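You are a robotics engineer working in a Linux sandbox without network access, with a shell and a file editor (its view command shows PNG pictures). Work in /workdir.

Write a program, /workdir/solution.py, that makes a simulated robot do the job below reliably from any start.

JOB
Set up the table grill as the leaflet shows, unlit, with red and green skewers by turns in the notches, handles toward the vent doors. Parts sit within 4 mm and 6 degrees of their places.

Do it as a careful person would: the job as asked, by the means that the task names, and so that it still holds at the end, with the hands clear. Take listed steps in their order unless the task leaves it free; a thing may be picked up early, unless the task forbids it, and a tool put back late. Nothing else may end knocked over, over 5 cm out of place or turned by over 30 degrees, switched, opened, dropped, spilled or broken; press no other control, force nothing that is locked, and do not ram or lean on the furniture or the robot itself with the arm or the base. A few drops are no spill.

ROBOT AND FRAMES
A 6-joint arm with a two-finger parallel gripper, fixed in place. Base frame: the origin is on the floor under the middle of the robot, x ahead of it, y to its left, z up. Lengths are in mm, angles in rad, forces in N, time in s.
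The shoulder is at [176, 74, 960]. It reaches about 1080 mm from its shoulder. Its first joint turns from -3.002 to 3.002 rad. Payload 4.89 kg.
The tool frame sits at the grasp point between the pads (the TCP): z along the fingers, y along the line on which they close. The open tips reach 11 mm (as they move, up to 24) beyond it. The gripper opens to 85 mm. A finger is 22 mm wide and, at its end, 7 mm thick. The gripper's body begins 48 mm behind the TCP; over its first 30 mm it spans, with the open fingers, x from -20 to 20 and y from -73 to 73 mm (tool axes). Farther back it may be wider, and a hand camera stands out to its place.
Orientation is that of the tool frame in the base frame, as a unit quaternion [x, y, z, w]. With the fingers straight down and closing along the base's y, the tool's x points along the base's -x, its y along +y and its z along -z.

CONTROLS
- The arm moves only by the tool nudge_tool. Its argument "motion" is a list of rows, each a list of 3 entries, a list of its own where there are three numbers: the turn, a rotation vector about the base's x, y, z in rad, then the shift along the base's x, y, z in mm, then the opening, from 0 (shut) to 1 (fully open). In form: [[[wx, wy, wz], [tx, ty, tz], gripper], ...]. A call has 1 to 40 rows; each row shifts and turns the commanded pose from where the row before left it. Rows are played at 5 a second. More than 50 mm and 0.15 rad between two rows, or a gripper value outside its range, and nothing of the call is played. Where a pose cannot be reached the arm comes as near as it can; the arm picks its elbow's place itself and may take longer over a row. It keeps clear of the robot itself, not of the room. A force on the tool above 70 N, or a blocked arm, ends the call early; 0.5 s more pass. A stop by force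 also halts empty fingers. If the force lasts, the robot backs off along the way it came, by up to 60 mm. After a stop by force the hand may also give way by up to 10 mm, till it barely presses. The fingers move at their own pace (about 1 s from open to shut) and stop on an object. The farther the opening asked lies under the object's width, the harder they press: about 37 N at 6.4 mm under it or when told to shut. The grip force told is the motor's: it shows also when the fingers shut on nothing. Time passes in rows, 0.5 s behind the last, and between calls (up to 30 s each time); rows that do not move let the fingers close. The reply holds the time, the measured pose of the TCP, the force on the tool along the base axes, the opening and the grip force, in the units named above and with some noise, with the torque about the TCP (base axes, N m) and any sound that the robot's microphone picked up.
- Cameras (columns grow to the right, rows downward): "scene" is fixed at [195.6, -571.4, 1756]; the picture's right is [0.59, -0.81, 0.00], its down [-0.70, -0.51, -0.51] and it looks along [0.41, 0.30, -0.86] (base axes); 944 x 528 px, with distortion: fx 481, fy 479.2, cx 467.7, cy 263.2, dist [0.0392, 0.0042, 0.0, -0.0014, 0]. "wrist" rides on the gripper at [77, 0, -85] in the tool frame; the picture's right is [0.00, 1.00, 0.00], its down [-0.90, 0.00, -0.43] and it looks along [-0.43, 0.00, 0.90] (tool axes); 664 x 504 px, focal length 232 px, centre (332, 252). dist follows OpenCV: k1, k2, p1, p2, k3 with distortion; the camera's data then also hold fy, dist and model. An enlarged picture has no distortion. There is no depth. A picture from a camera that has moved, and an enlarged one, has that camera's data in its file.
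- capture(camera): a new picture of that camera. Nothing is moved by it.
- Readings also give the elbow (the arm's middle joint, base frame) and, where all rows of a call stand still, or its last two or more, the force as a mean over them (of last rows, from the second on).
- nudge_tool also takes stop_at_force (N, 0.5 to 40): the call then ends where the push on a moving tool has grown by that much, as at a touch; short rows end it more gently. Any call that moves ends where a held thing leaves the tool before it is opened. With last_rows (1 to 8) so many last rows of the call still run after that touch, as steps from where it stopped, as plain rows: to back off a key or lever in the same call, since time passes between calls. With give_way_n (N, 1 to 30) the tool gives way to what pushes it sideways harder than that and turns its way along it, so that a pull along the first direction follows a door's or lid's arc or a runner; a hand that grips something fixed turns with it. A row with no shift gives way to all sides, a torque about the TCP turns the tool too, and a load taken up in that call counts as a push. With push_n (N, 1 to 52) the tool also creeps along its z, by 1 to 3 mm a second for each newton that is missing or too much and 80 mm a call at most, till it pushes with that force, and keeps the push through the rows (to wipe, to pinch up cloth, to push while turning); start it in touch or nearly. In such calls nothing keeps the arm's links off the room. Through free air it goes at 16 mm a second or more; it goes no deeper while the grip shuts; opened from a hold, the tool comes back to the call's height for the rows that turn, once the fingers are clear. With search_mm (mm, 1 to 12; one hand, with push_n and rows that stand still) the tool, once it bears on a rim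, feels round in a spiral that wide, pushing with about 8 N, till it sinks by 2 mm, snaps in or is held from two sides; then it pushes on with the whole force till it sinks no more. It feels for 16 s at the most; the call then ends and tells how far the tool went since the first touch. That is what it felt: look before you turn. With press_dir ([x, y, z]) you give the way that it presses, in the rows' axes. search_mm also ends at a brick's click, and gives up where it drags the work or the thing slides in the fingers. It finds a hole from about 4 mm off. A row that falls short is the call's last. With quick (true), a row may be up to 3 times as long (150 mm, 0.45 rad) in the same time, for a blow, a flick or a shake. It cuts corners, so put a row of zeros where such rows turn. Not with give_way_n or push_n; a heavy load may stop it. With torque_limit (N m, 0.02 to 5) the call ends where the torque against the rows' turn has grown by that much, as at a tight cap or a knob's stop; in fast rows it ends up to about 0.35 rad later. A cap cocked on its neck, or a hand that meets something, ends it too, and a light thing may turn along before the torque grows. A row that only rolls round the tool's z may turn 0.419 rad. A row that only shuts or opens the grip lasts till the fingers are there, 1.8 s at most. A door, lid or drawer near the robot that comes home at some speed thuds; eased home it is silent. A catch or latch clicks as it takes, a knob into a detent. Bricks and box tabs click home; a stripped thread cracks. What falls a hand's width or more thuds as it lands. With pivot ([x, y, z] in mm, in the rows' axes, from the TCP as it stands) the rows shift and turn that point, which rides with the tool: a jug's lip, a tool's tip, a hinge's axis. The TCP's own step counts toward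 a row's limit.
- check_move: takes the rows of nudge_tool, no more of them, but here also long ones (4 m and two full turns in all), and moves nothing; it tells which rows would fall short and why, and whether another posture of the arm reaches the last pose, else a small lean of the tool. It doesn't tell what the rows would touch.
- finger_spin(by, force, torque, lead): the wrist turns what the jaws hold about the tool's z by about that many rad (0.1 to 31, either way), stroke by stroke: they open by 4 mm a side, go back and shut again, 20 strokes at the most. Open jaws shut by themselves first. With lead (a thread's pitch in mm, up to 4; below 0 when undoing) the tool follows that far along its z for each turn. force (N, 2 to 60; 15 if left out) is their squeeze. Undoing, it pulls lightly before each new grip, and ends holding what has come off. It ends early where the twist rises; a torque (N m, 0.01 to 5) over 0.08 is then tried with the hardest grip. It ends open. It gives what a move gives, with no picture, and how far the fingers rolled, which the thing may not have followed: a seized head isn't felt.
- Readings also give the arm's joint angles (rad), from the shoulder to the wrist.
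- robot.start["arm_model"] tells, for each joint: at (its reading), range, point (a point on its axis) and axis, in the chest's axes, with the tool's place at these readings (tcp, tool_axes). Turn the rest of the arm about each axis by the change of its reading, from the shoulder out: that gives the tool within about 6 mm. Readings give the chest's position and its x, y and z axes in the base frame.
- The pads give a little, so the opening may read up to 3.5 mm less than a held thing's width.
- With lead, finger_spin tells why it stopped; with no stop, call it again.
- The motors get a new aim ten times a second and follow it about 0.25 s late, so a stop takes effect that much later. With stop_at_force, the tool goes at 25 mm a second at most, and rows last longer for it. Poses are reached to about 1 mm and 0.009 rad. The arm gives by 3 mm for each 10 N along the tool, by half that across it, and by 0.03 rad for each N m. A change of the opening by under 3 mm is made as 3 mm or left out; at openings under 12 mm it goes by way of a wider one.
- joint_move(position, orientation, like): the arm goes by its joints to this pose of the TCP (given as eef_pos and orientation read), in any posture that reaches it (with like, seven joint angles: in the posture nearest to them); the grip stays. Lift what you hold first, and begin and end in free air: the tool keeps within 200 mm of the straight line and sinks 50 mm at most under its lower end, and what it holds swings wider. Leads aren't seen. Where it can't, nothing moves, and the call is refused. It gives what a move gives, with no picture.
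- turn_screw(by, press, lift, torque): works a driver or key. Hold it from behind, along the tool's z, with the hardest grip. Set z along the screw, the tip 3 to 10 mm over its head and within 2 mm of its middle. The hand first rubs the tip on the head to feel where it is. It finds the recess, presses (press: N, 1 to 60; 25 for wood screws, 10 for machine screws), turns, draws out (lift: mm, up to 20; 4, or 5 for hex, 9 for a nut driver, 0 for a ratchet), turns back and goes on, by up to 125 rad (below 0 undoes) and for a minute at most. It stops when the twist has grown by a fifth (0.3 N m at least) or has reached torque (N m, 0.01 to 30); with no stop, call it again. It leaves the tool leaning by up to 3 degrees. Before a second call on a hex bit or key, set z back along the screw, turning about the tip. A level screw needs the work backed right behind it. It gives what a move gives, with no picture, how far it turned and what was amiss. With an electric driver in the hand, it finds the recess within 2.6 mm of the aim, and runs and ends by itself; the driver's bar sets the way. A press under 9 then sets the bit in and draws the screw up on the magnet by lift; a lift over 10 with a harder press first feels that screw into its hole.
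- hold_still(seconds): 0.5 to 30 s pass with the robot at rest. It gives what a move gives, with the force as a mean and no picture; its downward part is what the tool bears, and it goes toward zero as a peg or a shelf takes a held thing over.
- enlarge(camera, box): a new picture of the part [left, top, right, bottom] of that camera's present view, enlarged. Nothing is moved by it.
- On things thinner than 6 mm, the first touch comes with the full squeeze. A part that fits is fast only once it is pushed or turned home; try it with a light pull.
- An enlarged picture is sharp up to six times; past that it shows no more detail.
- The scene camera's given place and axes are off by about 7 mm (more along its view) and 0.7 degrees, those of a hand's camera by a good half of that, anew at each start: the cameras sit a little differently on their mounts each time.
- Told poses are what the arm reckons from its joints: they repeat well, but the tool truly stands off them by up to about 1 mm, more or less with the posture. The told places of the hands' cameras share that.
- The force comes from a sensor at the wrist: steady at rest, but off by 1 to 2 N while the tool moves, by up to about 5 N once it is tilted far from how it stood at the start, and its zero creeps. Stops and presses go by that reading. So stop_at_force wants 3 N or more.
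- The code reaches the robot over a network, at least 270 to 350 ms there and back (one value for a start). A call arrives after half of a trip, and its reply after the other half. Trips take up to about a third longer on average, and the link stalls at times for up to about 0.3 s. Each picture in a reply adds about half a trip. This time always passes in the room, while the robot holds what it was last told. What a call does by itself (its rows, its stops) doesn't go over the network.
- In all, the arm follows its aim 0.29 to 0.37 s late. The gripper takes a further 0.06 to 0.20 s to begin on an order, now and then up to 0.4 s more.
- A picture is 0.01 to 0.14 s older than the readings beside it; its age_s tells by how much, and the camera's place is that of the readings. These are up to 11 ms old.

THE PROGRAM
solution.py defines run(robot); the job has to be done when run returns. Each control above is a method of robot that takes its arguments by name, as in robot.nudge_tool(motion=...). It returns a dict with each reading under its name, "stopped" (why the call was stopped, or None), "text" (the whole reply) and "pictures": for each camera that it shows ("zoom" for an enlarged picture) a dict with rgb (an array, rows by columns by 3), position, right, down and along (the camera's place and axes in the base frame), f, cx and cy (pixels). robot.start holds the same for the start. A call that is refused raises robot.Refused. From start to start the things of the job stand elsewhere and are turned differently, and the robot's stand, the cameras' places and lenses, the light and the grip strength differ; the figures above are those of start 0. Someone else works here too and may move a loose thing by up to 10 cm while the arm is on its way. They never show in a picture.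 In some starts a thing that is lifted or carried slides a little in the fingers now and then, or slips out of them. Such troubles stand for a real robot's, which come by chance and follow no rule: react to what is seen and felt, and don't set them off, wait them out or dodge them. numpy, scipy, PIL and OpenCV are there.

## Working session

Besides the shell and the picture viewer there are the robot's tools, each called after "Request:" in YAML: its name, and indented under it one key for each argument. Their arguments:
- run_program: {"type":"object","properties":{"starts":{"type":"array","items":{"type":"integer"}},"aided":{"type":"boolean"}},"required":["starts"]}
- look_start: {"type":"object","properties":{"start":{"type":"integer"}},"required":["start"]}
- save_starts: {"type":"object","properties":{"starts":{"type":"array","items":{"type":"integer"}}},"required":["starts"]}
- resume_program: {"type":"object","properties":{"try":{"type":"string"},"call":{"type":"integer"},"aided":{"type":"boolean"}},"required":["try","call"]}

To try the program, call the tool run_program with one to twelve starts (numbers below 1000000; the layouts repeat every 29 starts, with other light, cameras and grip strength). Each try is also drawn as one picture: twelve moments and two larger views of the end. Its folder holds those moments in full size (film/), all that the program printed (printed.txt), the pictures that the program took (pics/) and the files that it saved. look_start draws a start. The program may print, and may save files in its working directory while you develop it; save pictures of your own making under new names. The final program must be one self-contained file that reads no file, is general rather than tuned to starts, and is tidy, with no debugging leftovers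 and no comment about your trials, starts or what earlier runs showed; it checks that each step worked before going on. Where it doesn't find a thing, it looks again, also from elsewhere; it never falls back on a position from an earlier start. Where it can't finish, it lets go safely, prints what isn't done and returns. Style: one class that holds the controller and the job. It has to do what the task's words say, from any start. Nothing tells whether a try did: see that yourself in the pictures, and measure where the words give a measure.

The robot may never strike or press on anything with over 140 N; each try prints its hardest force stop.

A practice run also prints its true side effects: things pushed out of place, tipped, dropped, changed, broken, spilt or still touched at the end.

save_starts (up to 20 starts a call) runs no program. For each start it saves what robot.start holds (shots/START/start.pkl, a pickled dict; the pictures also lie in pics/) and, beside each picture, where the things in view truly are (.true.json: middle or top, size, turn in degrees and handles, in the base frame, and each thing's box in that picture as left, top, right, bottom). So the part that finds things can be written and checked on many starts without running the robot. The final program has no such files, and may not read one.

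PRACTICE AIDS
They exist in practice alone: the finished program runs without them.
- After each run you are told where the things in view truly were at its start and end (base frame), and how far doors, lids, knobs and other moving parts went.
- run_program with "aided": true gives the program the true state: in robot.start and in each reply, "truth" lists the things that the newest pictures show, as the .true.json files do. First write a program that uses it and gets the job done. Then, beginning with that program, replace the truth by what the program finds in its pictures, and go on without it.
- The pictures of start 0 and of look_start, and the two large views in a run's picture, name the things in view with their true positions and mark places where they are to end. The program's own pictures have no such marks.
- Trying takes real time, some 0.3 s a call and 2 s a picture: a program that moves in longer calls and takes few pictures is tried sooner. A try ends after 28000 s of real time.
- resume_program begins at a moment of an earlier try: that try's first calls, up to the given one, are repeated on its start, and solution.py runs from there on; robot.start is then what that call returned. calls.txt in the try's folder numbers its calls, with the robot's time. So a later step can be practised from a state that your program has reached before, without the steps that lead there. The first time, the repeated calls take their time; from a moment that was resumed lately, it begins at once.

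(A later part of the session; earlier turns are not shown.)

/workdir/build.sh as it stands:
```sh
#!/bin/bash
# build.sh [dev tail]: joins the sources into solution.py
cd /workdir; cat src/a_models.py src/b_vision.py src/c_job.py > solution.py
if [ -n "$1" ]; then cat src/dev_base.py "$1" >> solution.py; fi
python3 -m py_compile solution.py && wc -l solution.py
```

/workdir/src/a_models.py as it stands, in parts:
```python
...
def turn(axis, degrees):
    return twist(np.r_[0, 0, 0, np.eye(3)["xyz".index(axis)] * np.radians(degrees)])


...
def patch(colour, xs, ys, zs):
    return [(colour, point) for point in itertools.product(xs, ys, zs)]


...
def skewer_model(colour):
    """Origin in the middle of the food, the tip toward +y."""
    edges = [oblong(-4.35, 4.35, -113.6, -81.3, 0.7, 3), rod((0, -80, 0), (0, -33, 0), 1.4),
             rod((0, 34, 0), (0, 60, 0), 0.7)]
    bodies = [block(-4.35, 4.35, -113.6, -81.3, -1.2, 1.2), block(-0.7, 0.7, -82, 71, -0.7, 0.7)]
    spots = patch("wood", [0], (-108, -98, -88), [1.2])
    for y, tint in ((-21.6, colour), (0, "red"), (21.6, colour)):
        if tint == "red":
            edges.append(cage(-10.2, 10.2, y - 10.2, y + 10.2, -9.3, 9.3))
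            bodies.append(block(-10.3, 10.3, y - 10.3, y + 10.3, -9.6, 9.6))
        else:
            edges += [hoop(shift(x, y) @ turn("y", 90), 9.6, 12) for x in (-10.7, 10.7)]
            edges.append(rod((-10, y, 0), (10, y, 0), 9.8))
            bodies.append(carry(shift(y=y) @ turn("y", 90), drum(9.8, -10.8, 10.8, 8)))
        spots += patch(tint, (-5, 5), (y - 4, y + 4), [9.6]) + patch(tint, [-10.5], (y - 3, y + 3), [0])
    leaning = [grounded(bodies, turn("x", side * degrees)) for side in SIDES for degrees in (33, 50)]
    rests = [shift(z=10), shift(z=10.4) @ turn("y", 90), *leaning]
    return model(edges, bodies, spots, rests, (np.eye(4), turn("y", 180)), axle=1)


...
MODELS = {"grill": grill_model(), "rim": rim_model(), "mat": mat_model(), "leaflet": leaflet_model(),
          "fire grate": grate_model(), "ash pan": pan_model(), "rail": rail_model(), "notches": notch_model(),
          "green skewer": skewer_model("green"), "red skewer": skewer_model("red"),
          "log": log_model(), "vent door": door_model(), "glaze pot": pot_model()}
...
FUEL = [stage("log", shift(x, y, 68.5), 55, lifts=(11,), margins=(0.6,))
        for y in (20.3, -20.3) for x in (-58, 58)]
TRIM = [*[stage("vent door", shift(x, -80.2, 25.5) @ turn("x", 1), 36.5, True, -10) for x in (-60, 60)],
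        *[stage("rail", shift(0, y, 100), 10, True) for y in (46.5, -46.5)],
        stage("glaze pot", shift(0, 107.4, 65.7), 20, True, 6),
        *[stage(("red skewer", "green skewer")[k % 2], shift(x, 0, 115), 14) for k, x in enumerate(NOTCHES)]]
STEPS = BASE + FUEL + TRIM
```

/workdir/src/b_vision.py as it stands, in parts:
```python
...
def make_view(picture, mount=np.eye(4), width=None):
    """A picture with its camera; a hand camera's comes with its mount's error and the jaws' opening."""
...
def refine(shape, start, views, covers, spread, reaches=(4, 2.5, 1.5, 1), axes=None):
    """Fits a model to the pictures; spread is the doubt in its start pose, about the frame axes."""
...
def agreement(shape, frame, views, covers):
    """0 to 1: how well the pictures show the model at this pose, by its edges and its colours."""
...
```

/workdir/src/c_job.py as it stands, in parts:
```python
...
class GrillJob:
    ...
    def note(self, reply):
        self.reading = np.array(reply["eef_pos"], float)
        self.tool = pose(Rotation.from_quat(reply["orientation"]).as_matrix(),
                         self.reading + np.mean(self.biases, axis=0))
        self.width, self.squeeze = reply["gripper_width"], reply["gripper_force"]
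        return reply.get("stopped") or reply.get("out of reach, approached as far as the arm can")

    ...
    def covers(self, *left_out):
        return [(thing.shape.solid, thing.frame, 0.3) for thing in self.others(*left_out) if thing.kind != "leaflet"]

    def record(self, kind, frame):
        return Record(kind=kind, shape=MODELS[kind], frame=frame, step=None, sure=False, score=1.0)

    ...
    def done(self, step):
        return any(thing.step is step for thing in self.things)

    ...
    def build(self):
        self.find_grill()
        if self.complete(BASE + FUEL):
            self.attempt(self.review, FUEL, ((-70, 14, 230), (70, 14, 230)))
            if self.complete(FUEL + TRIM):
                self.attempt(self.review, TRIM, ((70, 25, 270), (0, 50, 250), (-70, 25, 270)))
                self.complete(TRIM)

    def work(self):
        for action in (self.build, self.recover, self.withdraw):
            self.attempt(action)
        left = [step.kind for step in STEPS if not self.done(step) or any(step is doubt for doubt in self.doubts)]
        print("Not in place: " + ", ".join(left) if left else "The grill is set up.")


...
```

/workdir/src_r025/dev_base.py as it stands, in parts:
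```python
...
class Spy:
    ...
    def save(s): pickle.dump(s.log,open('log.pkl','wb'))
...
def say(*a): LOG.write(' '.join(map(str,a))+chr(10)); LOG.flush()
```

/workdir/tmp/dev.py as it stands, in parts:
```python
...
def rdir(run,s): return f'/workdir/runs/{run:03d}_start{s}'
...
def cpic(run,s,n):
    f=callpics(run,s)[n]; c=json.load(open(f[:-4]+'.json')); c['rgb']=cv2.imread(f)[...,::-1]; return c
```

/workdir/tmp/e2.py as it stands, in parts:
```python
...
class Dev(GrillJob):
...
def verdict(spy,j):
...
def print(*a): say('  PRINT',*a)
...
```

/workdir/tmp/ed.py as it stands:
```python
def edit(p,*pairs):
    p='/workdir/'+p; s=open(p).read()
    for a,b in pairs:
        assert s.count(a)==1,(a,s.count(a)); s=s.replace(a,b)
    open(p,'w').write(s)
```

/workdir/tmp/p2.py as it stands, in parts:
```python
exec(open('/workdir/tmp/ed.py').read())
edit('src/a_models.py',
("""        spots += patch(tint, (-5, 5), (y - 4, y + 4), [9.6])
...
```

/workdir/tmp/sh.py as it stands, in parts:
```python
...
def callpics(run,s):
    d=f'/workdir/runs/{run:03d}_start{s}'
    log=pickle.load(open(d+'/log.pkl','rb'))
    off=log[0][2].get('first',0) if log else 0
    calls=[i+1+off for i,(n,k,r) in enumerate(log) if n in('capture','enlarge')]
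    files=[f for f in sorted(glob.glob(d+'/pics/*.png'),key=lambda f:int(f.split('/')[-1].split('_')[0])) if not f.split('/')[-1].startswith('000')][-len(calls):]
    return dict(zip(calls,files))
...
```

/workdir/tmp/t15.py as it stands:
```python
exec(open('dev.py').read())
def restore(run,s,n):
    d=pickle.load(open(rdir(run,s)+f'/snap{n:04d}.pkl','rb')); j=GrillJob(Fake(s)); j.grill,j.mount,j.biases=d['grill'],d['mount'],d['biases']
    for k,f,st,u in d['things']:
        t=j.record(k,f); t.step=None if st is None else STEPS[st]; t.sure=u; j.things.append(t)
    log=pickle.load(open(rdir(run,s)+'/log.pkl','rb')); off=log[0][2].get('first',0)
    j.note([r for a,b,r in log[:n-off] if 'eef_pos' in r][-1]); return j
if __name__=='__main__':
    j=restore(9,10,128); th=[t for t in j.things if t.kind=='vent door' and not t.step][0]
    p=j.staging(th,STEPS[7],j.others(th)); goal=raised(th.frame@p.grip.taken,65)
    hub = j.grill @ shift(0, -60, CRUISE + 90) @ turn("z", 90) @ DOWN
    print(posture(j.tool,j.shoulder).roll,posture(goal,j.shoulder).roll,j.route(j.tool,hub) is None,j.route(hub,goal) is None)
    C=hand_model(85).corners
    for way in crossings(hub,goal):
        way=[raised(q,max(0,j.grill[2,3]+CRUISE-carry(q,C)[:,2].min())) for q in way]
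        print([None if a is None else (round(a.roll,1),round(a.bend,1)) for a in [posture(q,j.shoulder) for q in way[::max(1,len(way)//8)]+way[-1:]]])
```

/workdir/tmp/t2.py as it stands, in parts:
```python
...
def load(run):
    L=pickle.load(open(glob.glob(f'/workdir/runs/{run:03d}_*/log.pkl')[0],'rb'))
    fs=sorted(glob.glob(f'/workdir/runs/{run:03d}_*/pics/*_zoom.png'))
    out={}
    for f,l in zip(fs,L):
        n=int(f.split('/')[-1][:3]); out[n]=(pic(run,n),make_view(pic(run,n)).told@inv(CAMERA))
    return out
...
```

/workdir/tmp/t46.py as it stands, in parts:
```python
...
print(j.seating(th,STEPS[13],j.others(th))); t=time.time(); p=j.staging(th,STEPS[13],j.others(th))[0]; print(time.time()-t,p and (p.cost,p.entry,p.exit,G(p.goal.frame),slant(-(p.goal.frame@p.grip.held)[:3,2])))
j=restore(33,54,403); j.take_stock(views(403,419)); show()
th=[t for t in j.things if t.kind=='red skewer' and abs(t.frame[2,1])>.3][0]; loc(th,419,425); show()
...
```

```bash
cd /workdir/tmp; cat > t47.py <<'E'
exec(open("t26.py").read().rsplit("if __name__",1)[0])
base={k:MODELS[k].spots.copy() for k in ('red skewer','green skewer')}
data=[]
for run,s in ((31,54),(31,57),(33,83),(22,62),(22,68),(24,104),(24,87),(22,75)):
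    a,b=[int(x[-8:-4]) for x in sorted(glob.glob(rdir(run,s)+'/snap*'))[:2]]
    j=restore(run,s,b); P=callpics(run,s); V=[make_view(cpic(run,s,c),j.mount,85) for c in P if a<c][:5]
    for t in j.things:
        if 'skewer' in t.kind:
            cov=j.covers(t); data.append((t.kind,V,cov,[refine(t.shape,t.frame@turn('y',r),V,cov,(4,4,5,8,8,6),(5,3,2,1.5,1)) for r in (0,90)]))
for x,z in ((-10.5,0),(-9.9,0),(-9.9,4),(0,0)):
    for k in base:
        sp=base[k].copy(); m=sp[:,0]<-10; sp[m,0]=x; sp[m,2]=z; MODELS[k].spots=sp
        A=np.array([[agreement(MODELS[k],f,V,cov) for f in F] for kk,V,cov,F in data if kk==k])
        print(x,z,k,A.mean(0),'min flat',A[:,0].min().round(2),'margin',np.sort(A[:,0]-A[:,1])[:4])
E
OMP_NUM_THREADS=1 python3 t47.py
```

```text
-10.5 0 red skewer [0.66 0.53] min flat 0.57 margin [0.07 0.08 0.09 0.09]
-10.5 0 green skewer [0.69 0.5 ] min flat 0.63 margin [0.1  0.13 0.13 0.15]
-9.9 0 red skewer [0.68 0.53] min flat 0.57 margin [0.09 0.1  0.11 0.11]
-9.9 0 green skewer [0.7  0.49] min flat 0.64 margin [0.12 0.15 0.16 0.17]
-9.9 4 red skewer [0.69 0.53] min flat 0.6 margin [0.1  0.11 0.12 0.13]
-9.9 4 green skewer [0.7  0.49] min flat 0.65 margin [0.12 0.17 0.17 0.17]
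0 0 red skewer [0.69 0.49] min flat 0.61 margin [0.11 0.14 0.14 0.15]
0 0 green skewer [0.7  0.48] min flat 0.65 margin [0.12 0.17 0.17 0.18]
```

```bash
cd /workdir && python3 - <<'E'
exec(open('/workdir/tmp/ed.py').read())
edit('src/a_models.py',("patch(tint, [-10.5], (y - 3, y + 3), [0])","patch(tint, [-9.9], (y - 3, y + 3), [4])"))
edit('tmp/t46.py',("j=restore(33,54,403); j.take_stock","j=restore(33,54,403); j.side=30; j.take_stock"))
E
cd tmp; OMP_NUM_THREADS=1 python3 t46.py | sed 's/np.float64//g'; cat e1.py | grep -n -i "resum" | head -5; grep -l -i "resum\|snap0" *.py | tr '\n' ' '
```

```text
[('gre', [415.0, 37.0, 10.0], 'pitch', 0, 'x', (0.0), (0.75)), ('gre', [372.0, 69.0, 10.0], 'pitch', 0, 'x', (0.0), (0.73)), ('red', [191.0, 75.0, 10.0], 'pitch', 0, 'x', (0.0), (0.68)), ('red', [209.0, -30.0, 11.0], 'pitch', 0, 'x', (1.0), (0.59))]
[224.0, -15.0, 8.0, -39.0, -83.0, -34.0] 1.0 0.7
[225.0, -16.0, 11.0, -36.0, -82.0, -38.0] 1.0 0.7
[224.0, -15.0, 8.0, 34.0, 86.0, -39.0] -1.0 0.69
[225.0, -16.0, 10.0, -37.0, -84.0, -37.0] 1.0 0.72
None
0.6262168884277344 ((3.0725455624265052), namespace(room=10, opening=39), namespace(room=(2.294662774705987), opening=25), [240.0, -25.0, 17.0, 0.0, -33.0, 0.0], (56.99999855570707))
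[('gre', [372.0, 69.0, 10.0], 'pitch', 0, 'x', (0.0), (0.75)), ('gre', [415.0, 37.0, 10.0], 'pitch', 0, 'x', (0.0), (0.75)), ('gre', [319.0, 37.0, 10.0], 'pitch', 0, 'x', (0.0), (0.72)), ('red', [271.0, 37.0, 10.0], 'pitch', 0, 'x', (0.0), (0.7)), ('red', [155.0, 37.0, 10.0], 'pitch', 0, 'x', (0.0), (0.65)), ('red', [169.0, -32.0, 62.0], 'pitch', -46, 'x', (-0.15), (0.41))]
[('gre', [372.0, 69.0, 10.0], 'pitch', 0, 'x', (0.0), (0.75)), ('gre', [415.0, 37.0, 10.0], 'pitch', 0, 'x', (0.0), (0.75)), ('gre', [319.0, 37.0, 10.0], 'pitch', 0, 'x', (0.0), (0.72)), ('red', [271.0, 37.0, 10.0], 'pitch', 0, 'x', (0.0), (0.7)), ('red', [155.0, 37.0, 10.0], 'pitch', 0, 'x', (0.0), (0.65)), ('red', [171.0, -33.0, 66.0], 'pitch', -47, 'x', (-0.24), (0.49))]
None [None]
([132.0, -16.0, 135.0, 103.0, -94.0, -41.0], [150.0, -92.0, 122.0, 140.0, -51.0, -59.0], (47.15040350839902), (4.250717551956564))
```

```bash
cd /workdir && cat > tmp/r1.py <<'E'
def run(robot):
    robot=Spy(robot); now=robot.start
    robot.start=pickle.load(open(f'/workdir/shots/{RS%29}/start.pkl','rb')); j=Dev(robot); robot.start=now; robot.n=RN
    d=pickle.load(open(f'/workdir/runs/{RR:03d}_start{RS}/snap{RN:04d}.pkl','rb')); j.grill,j.mount,j.biases,j.opening=d['grill'],d['mount'],d['biases'],d['opening']
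    for k,f,st,u in d['things']:
        t=j.record(k,f); t.step=None if st is None else STEPS[st]; t.sure=u; j.things.append(t)
    j.note(robot.hold_still(seconds=0.5)); j.find_grill=lambda: None; rev=j.review
    j.review=lambda steps,o: steps is FUEL and any(j.done(s) for s in TRIM) or rev(steps,o)
    try: j.work()
    except Exception: traceback.print_exc()
    try: verdict(robot,j)
    except Exception: say(traceback.format_exc())
    robot.save()
E
cat > resume.sh <<'E'
#!/bin/bash
# resume.sh RUN START SNAP : dev build that goes on from a snapshot
cd /workdir; (cat tmp/e2.py; echo "RR,RS,RN=$1,$2,$3"; cat tmp/r1.py) > tmp/r_tail.py; ./build.sh tmp/r_tail.py
E
chmod +x resume.sh; ./resume.sh 33 54 568
```

```text
1797 solution.py
```

Request:
resume_program:
  try: "033_start54"
  call: 568
  aided: true

```text
start 54: the program ran to its end; ended at 2257 s after 584 calls; force stops 0; side effects: none; picture: runs/034_start54/film.png
truly, at the start (base frame, mm): table grill middle [713.0, -146.0, 803.0], turned -136.0 degrees; ash pan middle [998.0, 123.0, 759.0], turned -46.0 degrees; fire grate middle [885.0, 21.0, 759.0], turned -46.0 degrees; glaze pot middle [710.0, 100.0, 774.0], turned -67.0 degrees; charcoal log middle [458.0, -170.0, 761.0], turned -167.0 degrees; charcoal log middle [412.0, -215.0, 761.0], turned -167.0 degrees; charcoal log middle [366.0, -260.0, 761.0], turned -167.0 degrees; charcoal log middle [320.0, -304.0, 761.0], turned -167.0 degrees; vent door middle [828.0, 268.0, 747.0], turned -177.0 degrees; vent door middle [799.0, 189.0, 775.0], turned -136.0 degrees; notched rail middle [579.0, -8.0, 759.0], turned -136.0 degrees; notched rail middle [593.0, -37.0, 759.0], turned 47.0 degrees; tuna skewer middle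 [596.0, -276.0, 758.0], turned -136.0 degrees; leek skewer middle [492.0, -377.0, 758.0], turned -136.0 degrees; tuna skewer middle [561.0, -310.0, 758.0], turned -136.0 degrees; leek skewer middle [476.0, -437.0, 758.0], turned -141.0 degrees
truly, at the end (base frame, mm): table grill middle [713.0, -146.0, 803.0], turned -136.0 degrees; ash pan middle [697.0, -129.0, 787.0], turned -136.0 degrees; fire grate middle [695.0, -130.0, 809.0], turned -136.0 degrees; glaze pot middle [772.0, -205.0, 840.0], turned -95.0 degrees; charcoal log middle [758.0, -97.0, 816.0], turned 145.0 degrees; charcoal log middle [681.0, -183.0, 816.0], turned 145.0 degrees; charcoal log middle [723.0, -75.0, 816.0], turned 145.0 degrees; charcoal log middle [639.0, -156.0, 816.0], turned 145.0 degrees; vent door middle [590.0, -105.0, 801.0], turned -136.0 degrees; vent door middle [676.0, -21.0, 800.0], turned -136.0 degrees; notched rail middle [663.0, -94.0, 859.0], turned -136.0 degrees; notched rail middle [729.0, -163.0, 859.0], turned 44.0 degrees; tuna skewer middle [695.0, -100.0, 864.0], turned 44.0 degrees; leek skewer middle [721.0, -73.0, 864.0], turned -136.0 degrees; tuna skewer middle [575.0, -321.0, 758.0], turned 103.0 degrees; leek skewer middle [667.0, -126.0, 864.0], turned -136.0 degrees
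```

```bash
cd /workdir && grep -v "PRINT Set\| grill 0" runs/034_start54/dev.txt | cut -c1-175 | head -120
```

```text
[569 t1125] INSTALL red skewer [-19.   0.]
[576 t1136]  locate [224.61 -14.61   8.24 -35.95 -80.68 -37.49] 0.6
[588 t1164]  locate [169.77  76.42   9.76   2.38  -6.59  84.17] 0.68
[588 t1164]  plan c2.2 w9 lean 6/0 roll -1.5/0.5 in 7.3 out 5.0@19 lift 0 at [169.77  76.42   9.76]
[591 t1171]  approach 0.78 [-0.23 -1.23  0.1   0.53  0.46  0.34]
    [597] stopped: stopped in row 2: the held thing left the tool; the commanded pose is now the measured one [-1.2, -1.0, 0.3] [0.14, -0.16, 0.02]
[604 t1191]    SETBACK the fingers didn't get the red skewer
[604 t1191] INSTALL red skewer [-19.   0.]
[611 t1204]  locate [169.65  77.31  10.     0.    -0.    86.14] 0.67
[611 t1204]  plan c3.1 w9 lean 0/0 roll 1.6/-2.6 in 6.1 out 5.0@19 lift 0 at [169.65  77.31  10.  ]
[614 t1214]  approach 0.78 [ 0.28 -0.33 -0.19 -0.39  0.05  0.08]
[619 t1224]  picked width 8.8 cmd 8.2 N 3.3
    [626] stopped: stopped in row 2: the held thing left the tool; the commanded pose is now the measured one [-0.3, -0.4, 0.0] [0.04, -0.06, -0.01]
[626 t1239]    SETBACK the red skewer slipped out of the fingers
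[626 t1239] INSTALL red skewer [-19.   0.]
[642 t1265]  stock green:0.79 green:0.76 red s:0.59
[651 t1297]  search_grill []
[660 t1315]  search_grill [(array([ 28.59,   5.05,  94.98, -21.75, -16.27,  41.68]), np.float64(0.45))]
[666 t1334]  locate [ 29.43   5.62  93.08 -18.08 -30.24  43.81] 0.45
[666 t1334]  plan c2.1 w9 lean 34/0 roll -0.2/0.5 in 9.2 out 5.0@19 lift 0 at [29.43  5.62 93.08]
[669 t1342]  approach 0.43 [ 1.72 -0.39 -0.37 -0.02  1.03 -1.3 ]
[674 t1352]  picked width 8.8 cmd 8.2 N 12.5
[682 t1362]  lower True 17.6 went [ 0.8 -0.6 -0.5] F [-0.3, -1.1, -0.2] thing [-18.18  -0.52 129.9    0.11   0.04   0.01]
[688 t1368]  lower True 19.3 went [ 0.2  0.2 -3.9] F [-0.5, -0.3, 0.3] thing [-19.35  -0.01 128.08  -0.04   0.11   0.01]
[698 t1379]  lower True 19.1 went [ 0.2  0.1 -3.7] F [-0.1, -1.6, 0.5] thing [-18.4    1.41 128.64   0.26  -0.02  -0.15]
[704 t1385]  lower True 19.6 went [-0.6  0.8 -5.4] F [-1.1, -0.1, -0.1] thing [-18.61   0.98 127.04   0.     0.    -0.1 ]
[710 t1392]  lower True 19.7 went [ 0.1  0.2 -6.5] F [-1.1, -1.2, -0.1] thing [-19.08   0.36 125.92   0.     0.    -0.1 ]
[711 t1393]    SETBACK the red skewer doesn't go in
[711 t1393] INSTALL red skewer [-19.   0.]
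[716 t1402]  lower True 25 went [  0.7  -0.1 -22.7] F [-1.2, 1.1, 1.7] thing [ 31.44   6.86  95.68 -18.16 -29.15  42.12]
[726 t1418]  locate [ 34.81   3.19 101.81 -16.8  -28.35  43.86] 0.43
[726 t1418]  plan c1.8 w9 lean 32/0 roll -0.2/0.5 in 10.0 out 5.0@19 lift 0 at [ 34.81   3.19 101.81]
[729 t1428]  approach 0.68 [-0.47 -1.64  0.04  0.78  0.21  0.18]
[742 t1449]    SETBACK the fingers didn't get the red skewer
[742 t1449] INSTALL red skewer [-19.   0.]
[758 t1469]  stock green:0.76 green:0.74 red s:0.56
[767 t1502]  search_grill []
[776 t1520]  search_grill [(array([ 35.02,   1.04, 101.66, -18.43, -12.92,  43.12]), np.float64(0.69))]
[782 t1538]  locate [ 35.28   0.82 102.91 -16.24 -16.34  43.95] 0.71
[782 t1538]  plan c2.8 w9 lean 22/0 roll -0.3/0.5 in 8.5 out 5.0@19 lift 0 at [ 35.28   0.82 102.91]
[785 t1548]  approach 0.79 [-0.18 -0.23  0.18 -0.34 -0.52 -0.31]
[792 t1560]  picked width 8.5 cmd 7.6 N 15.3
[799 t1570]  lower False 18.4 went [ -0.1  -0.  -17. ] F [-0.9, -2.9, 2.4] thing [-19.26   0.27 113.89  -0.17  -0.19  -0.1 ]
[804 t1578]  seated red skewer 1 True 0.67 [ 0.26  1.12  0.01 -0.01 -0.   -0.27]
[804 t1578] INSTALL green skewer [19.  0.]
[804 t1578]  plan c2.2 w9 lean 0/0 roll -0.2/0.4 in 6.1 out 5.0@19 lift 0 at [374.16  90.73  10.  ]
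[807 t1583]  approach 0.69 [-0.18  0.2  -0.32 -0.54  0.02  0.01]
[814 t1595]  picked width 8.8 cmd 7.6 N 17.1
[822 t1607]  lower True 18.5 went [  0.8  -0.1 -15.4] F [-1.1, -0.9, 0.7] thing [ 19.21   0.24 116.34   0.15  -0.06  -0.1 ]
[827 t1614]  seated green skewer 1 True 0.7 [ 0.6   1.49  0.02 -0.01  0.01 -0.39]
[827 t1614] INSTALL red skewer [57.  0.]
[833 t1623]  locate [225.34 -15.22  10.08 -36.58 -82.35 -38.2 ] 0.71
[833 t1623]  plan c3.2 w19 lean 2/57 roll 0.8/0.2 in 10.0 out 2.3@25 lift 0 at [225.34 -15.22  10.08]
[836 t1633]  approach 0.7 [ 0.15  0.52  0.5   0.16 -0.42  0.1 ]
[843 t1645]  picked width 19.6 cmd 17.9 N 3.7
[848 t1655]  lower False 25 went [ -0.1  -0.1 -25. ] F [-0.9, -2.1, -2.0] thing [240.52  69.97  17.11  -8.58 -32.6  -29.03]
[853 t1664] INSTALL red skewer [57.  0.]
[859 t1673]  locate [230.27  74.26   8.71  21.54  88.15 -24.67] 0.65
[859 t1673]  plan c3.1 w19 lean 2/57 roll 0.5/-0.0 in 10.0 out 2.3@25 lift 0 at [230.27  74.26   8.71]
[862 t1682]  approach 0.73 [-0.18  0.9   0.03 -0.31 -0.06 -0.16]
[869 t1695]  picked width 19.3 cmd 17.6 N 6.7
[875 t1706]  lower False 25 went [ -0.3  -0.  -24.9] F [-3.9, -0.6, 1.7] thing [ 240.4  -119.75   16.83   -8.5    32.22   29.21]
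[880 t1716] INSTALL red skewer [57.  0.]
[886 t1727]  locate [ 248.61 -113.63   10.69  -23.32   87.19   27.36] 0.66
[886 t1727]  plan c3.0 w19 lean 3/57 roll -0.6/-0.0 in 10.0 out 2.3@25 lift 0 at [ 248.61 -113.63   10.69]
[889 t1734]  approach 0.75 [-0.16 -0.08  0.26  0.18  0.22 -0.09]
[894 t1745]  picked width 19.6 cmd 18.2 N 3.4
[899 t1754]  lower False 25 went [  1.    0.3 -24.1] F [-4.0, -0.2, 1.2] thing [ 240.43 -119.39   17.4    -8.68   32.44   29.27]
[904 t1763] INSTALL red skewer [57.  0.]
[910 t1772]  locate [ 251.71 -115.49    9.41   22.9   -87.25   20.36] 0.56
[910 t1772]  plan c3.1 w19 lean 2/57 roll -0.5/0.2 in 10.0 out 2.3@25 lift 0 at [ 251.71 -115.49    9.41]
[913 t1781]  approach 0.58 [ 0.23 -0.07 -0.    0.4  -0.12  0.13]
[918 t1791]  picked width 19.3 cmd 18.2 N 4.8
[924 t1803]  lower False 25 went [ -0.4   0.4 -24.8] F [-1.2, -1.5, -1.4] thing [239.21  69.84  17.86  -8.59 -32.32 -29.05]
[929 t1812] INSTALL red skewer [57.  0.]
[944 t1831]  stock green:0.77 red s:0.55
[950 t1860]  locate [231.09  75.23   9.24 -23.7  -86.19 -19.74] 0.67
[950 t1860]  plan c3.1 w19 lean 3/57 roll 0.5/0.2 in 10.0 out 2.3@25 lift 0 at [231.09  75.23   9.24]
[953 t1869]  approach 0.72 [ 0.2   0.27 -0.13 -0.38 -0.33  0.03]
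[959 t1881]  picked width 19.6 cmd 18.2 N 3.7
[964 t1890]  lower False 25 went [ -0.1  -0.1 -23.9] F [-1.3, -1.6, -1.4] thing [240.28  69.65  17.68  -8.74 -32.22 -28.99]
[969 t1899] INSTALL red skewer [57.  0.]
[975 t1908]  locate [230.97  75.75   8.86 -23.71 -85.58 -28.76] 0.63
[975 t1908]  plan c3.1 w19 lean 4/57 roll 0.6/0.2 in 10.0 out 2.3@25 lift 0 at [230.97  75.75   8.86]
[978 t1917]  approach 0.63 [ 0.09 -0.05 -0.14  1.   -0.33  0.29]
[983 t1928]  picked width 19.6 cmd 18.2 N 3.5
[988 t1937]  lower False 25 went [ -0.1  -0.1 -24.9] F [-1.0, -1.3, -1.7] thing [240.26  69.9   17.11  -8.46 -32.48 -29.44]
[993 t1946] INSTALL red skewer [57.  0.]
[999 t1956]  locate [232.61  73.37   9.04 -20.63 -87.71 -23.24] 0.6
[999 t1956]  plan c3.1 w19 lean 2/57 roll 0.5/0.2 in 10.0 out 2.3@25 lift 0 at [232.61  73.37   9.04]
[1002 t1964]  approach 0.71 [ 0.08  0.55 -0.13  0.33 -0.28  0.17]
[1009 t1978]  picked width 19.3 cmd 17.6 N 4.2
[1014 t1987]  lower False 25 went [  0.2   0.2 -24.9] F [-1.2, -1.7, -2.2] thing [239.88  69.88  17.32  -8.69 -32.09 -29.01]
[1019 t1997] INSTALL red skewer [57.  0.]
[1025 t2006]  locate [230.7   73.51   8.41 -21.48 -86.12 -21.97] 0.59
[1025 t2006]  plan c3.1 w19 lean 2/57 roll 0.5/0.2 in 10.0 out 2.3@25 lift 0 at [230.7   73.51   8.41]
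[1028 t2016]  approach 0.71 [ 0.06  0.81 -0.35 -0.41 -0.46  0.16]
[1035 t2028]  picked width 19.3 cmd 17.6 N 6.6
[1040 t2038]  lower False 25 went [ -0.2  -0.4 -25.2] F [-1.2, -1.1, -1.8] thing [240.2   70.25  16.64  -8.69 -32.1  -29.24]
[1045 t2047] INSTALL red skewer [57.  0.]
[1060 t2066]  stock green:0.75 red s:0.59
[1060 t2066]  plan c3.8 w9 lean 30/30 roll 0.4/0.3 in 3.9 out 5.0@19 lift 0 at [230.31  74.21  10.  ]
[1063 t2090]  approach 0.43 [-0.43  0.22 -0.33  0.03 -0.12 -0.01]
[1076 t2111]    SETBACK the fingers didn't get the red skewer
[1076 t2111] INSTALL red skewer [57.  0.]
[1083 t2122]  locate [230.64  74.59   9.97 -23.06 -86.58 -23.93] 0.72
[1083 t2122]  plan c3.3 w19 lean 1/57 roll 0.5/0.2 in 10.0 out 2.3@25 lift 0 at [230.64  74.59   9.97]
[1086 t2131]  approach 0.68 [ 0.02  0.53 -0.13 -0.36 -0.3   0.22]
[1091 t2141]  picked width 19.6 cmd 18.2 N 3.2
[1096 t2150]  lower False 25 went [ -0.    0.3 -24.8] F [-1.0, -2.1, -1.9] thing [239.9   70.15  17.25  -8.4  -32.17 -29.18]
[1101 t2160] INSTALL red skewer [57.  0.]
[1107 t2170]  locate [229.22  75.4    8.12 -22.35 -86.14 -24.77] 0.61
[1107 t2170]  plan c3.3 w19 lean 2/57 roll 0.5/0.2 in 10.0 out 2.3@25 lift 0 at [229.22  75.4    8.12]
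[1110 t2178]  approach 0.68 [ 0.3  -0.74 -0.74  0.2  -0.22  0.1 ]
[1115 t2188]  picked width 19.6 cmd 18.2 N 3.3
[1120 t2197]  lower False 25 went [ -0.3  -0.4 -24.3] F [-0.6, -1.3, -1.5] thing [239.94  69.54  17.52  -8.77 -32.14 -29.18]
[1125 t2206] INSTALL red skewer [57.  0.]
[1131 t2216]  locate [231.46  74.19   8.46 -21.88 -86.36 -21.79] 0.63
[1131 t2216]  plan c3.3 w19 lean 2/57 roll 0.5/0.2 in 10.0 out 2.3@25 lift 0 at [231.46  74.19   8.46]
[1134 t2225]  approach 0.7 [ 0.05  0.67 -0.22 -0.52 -0.36  0.18]
```

View /workdir/runs/034_start54/film.png

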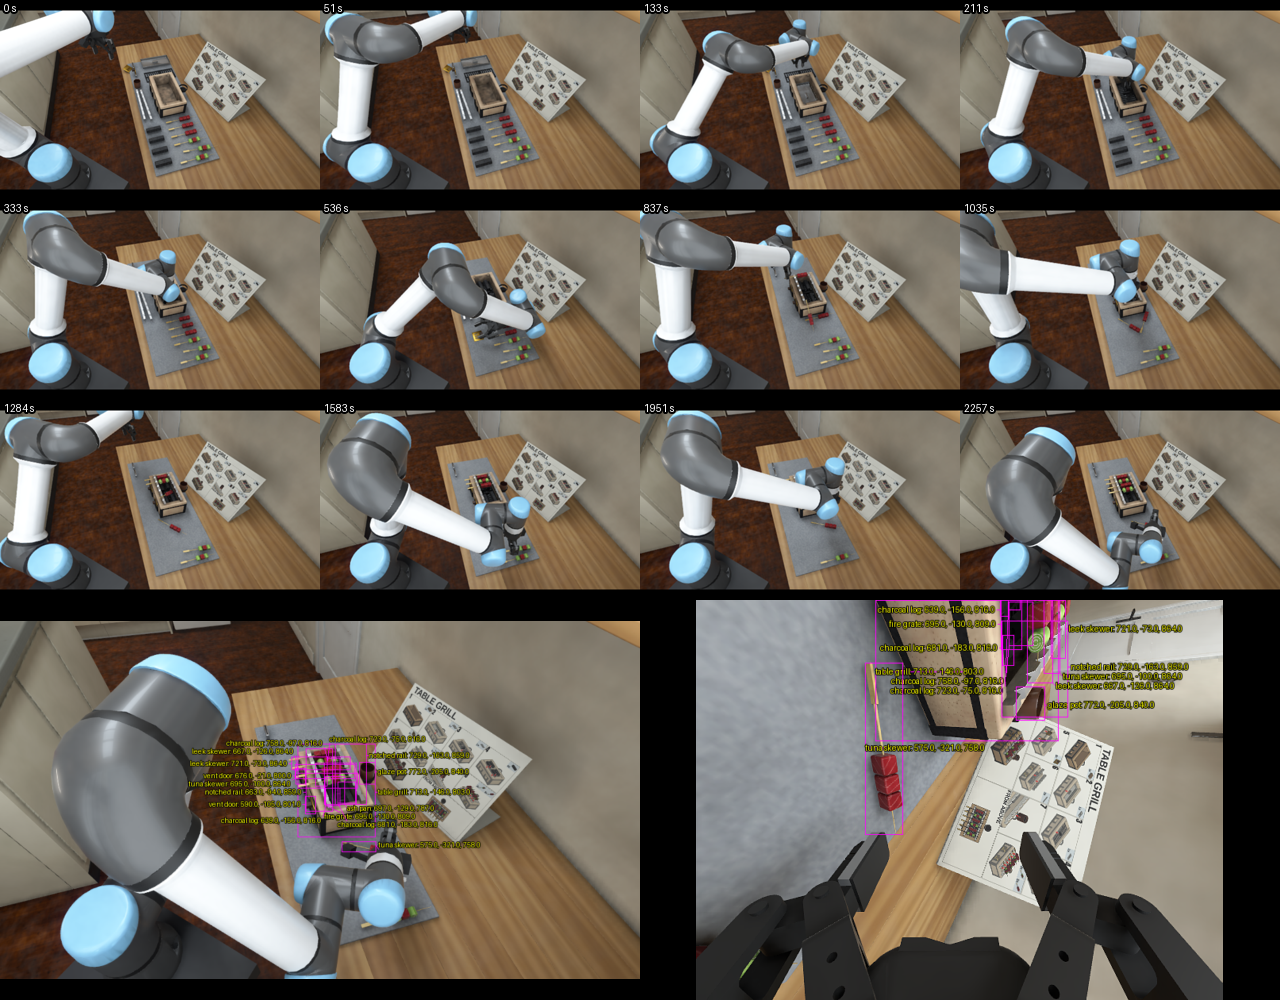

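```bash
cd /workdir/tmp; cat > t48.py <<'E'
import pickle,glob,numpy as np
rows=[]
for f in sorted(glob.glob('/workdir/runs/0[23]*/log.pkl')):
    L=pickle.load(open(f,'rb')); cur=None
    for i,(a,kw,r) in enumerate(L):
        if a!='nudge_tool': continue
        held=7<r['gripper_width']<9.6 and r['gripper_force']>1.2
        mv=sum(np.linalg.norm(m[1]) for m in kw['motion'])
        if held and mv>10:
            if cur is None: cur=dict(f=f[14:-8],i=i+1,N=[],tilt=[],slip=False); rows.append(cur)
            cur['N'].append(r['gripper_force'])
            ts=[t for t in r.get('truth') or [] if 'skewer' in t['name'] and t['centre'][2]>764 and np.linalg.norm(np.array(t['centre'])-r['eef_pos'])<90]
            if ts and len(cur['N'])<=2: cur['tilt'].append(min(ts,key=lambda t:abs(t['centre'][2]-r['eef_pos'][2]))['tilt'])
        elif cur is not None and not held:
            cur['slip']=mv>5; cur=None
for lo,hi in ((0,2.5),(2.5,3.2),(3.2,4),(4,7),(7,16),(16,40)):
    R=[r for r in rows if lo<=r['N'][0]<hi]; T=[max(r['tilt']) for r in R if r['tilt']]
    print(lo,hi,len(R),'slips',[(r['f'],r['N'],r['tilt']) for r in R if r['slip']],'tilts',sorted(T)[::-1][:12])
E
python3 t48.py
```

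```text
0 2.5 2 slips [('033_start54', [2.1], [12])] tilts [12]
2.5 3.2 9 slips [('031_start54', [2.9], [2])] tilts [2, 1, 0, 0]
3.2 4 29 slips [('034_start54', [3.3, 21.1, 20.1], [12])] tilts [12, 1, 1, 1, 1, 1, 1, 1, 1, 1, 1, 0]
4 7 29 slips [] tilts [2, 1, 1, 1, 1, 1, 1, 1, 0, 0, 0, 0]
7 16 46 slips [('022_start68', [13.1], [])] tilts [170, 156, 1, 1, 1, 1, 1, 1, 1, 1, 1, 1]
16 40 68 slips [('021_start67', [22.0], [0]), ('021_start67', [19.6], []), ('021_start67', [22.1], [])] tilts [2, 2, 1, 1, 1, 1, 1, 1, 1, 1, 1, 1]
```

```bash
cd /workdir; ls; wc -l src/*.py; cat build.sh; cat resume.sh
```

```text
__pycache__
build.sh
pics
resume.sh
runs
shots
solution.py
src
src_old1
src_r018
src_r022
src_r025
start0
tmp
  537 src/a_models.py
  322 src/b_vision.py
  809 src/c_job.py
   24 src/dev_base.py
 1692 total
#!/bin/bash
# build.sh [dev tail]: joins the sources into solution.py
cd /workdir; cat src/a_models.py src/b_vision.py src/c_job.py > solution.py
if [ -n "$1" ]; then cat src/dev_base.py "$1" >> solution.py; fi
python3 -m py_compile solution.py && wc -l solution.py
#!/bin/bash
# resume.sh RUN START SNAP : dev build that goes on from a snapshot
cd /workdir; (cat tmp/e2.py; echo "RR,RS,RN=$1,$2,$3"; cat tmp/r1.py) > tmp/r_tail.py; ./build.sh tmp/r_tail.py
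```

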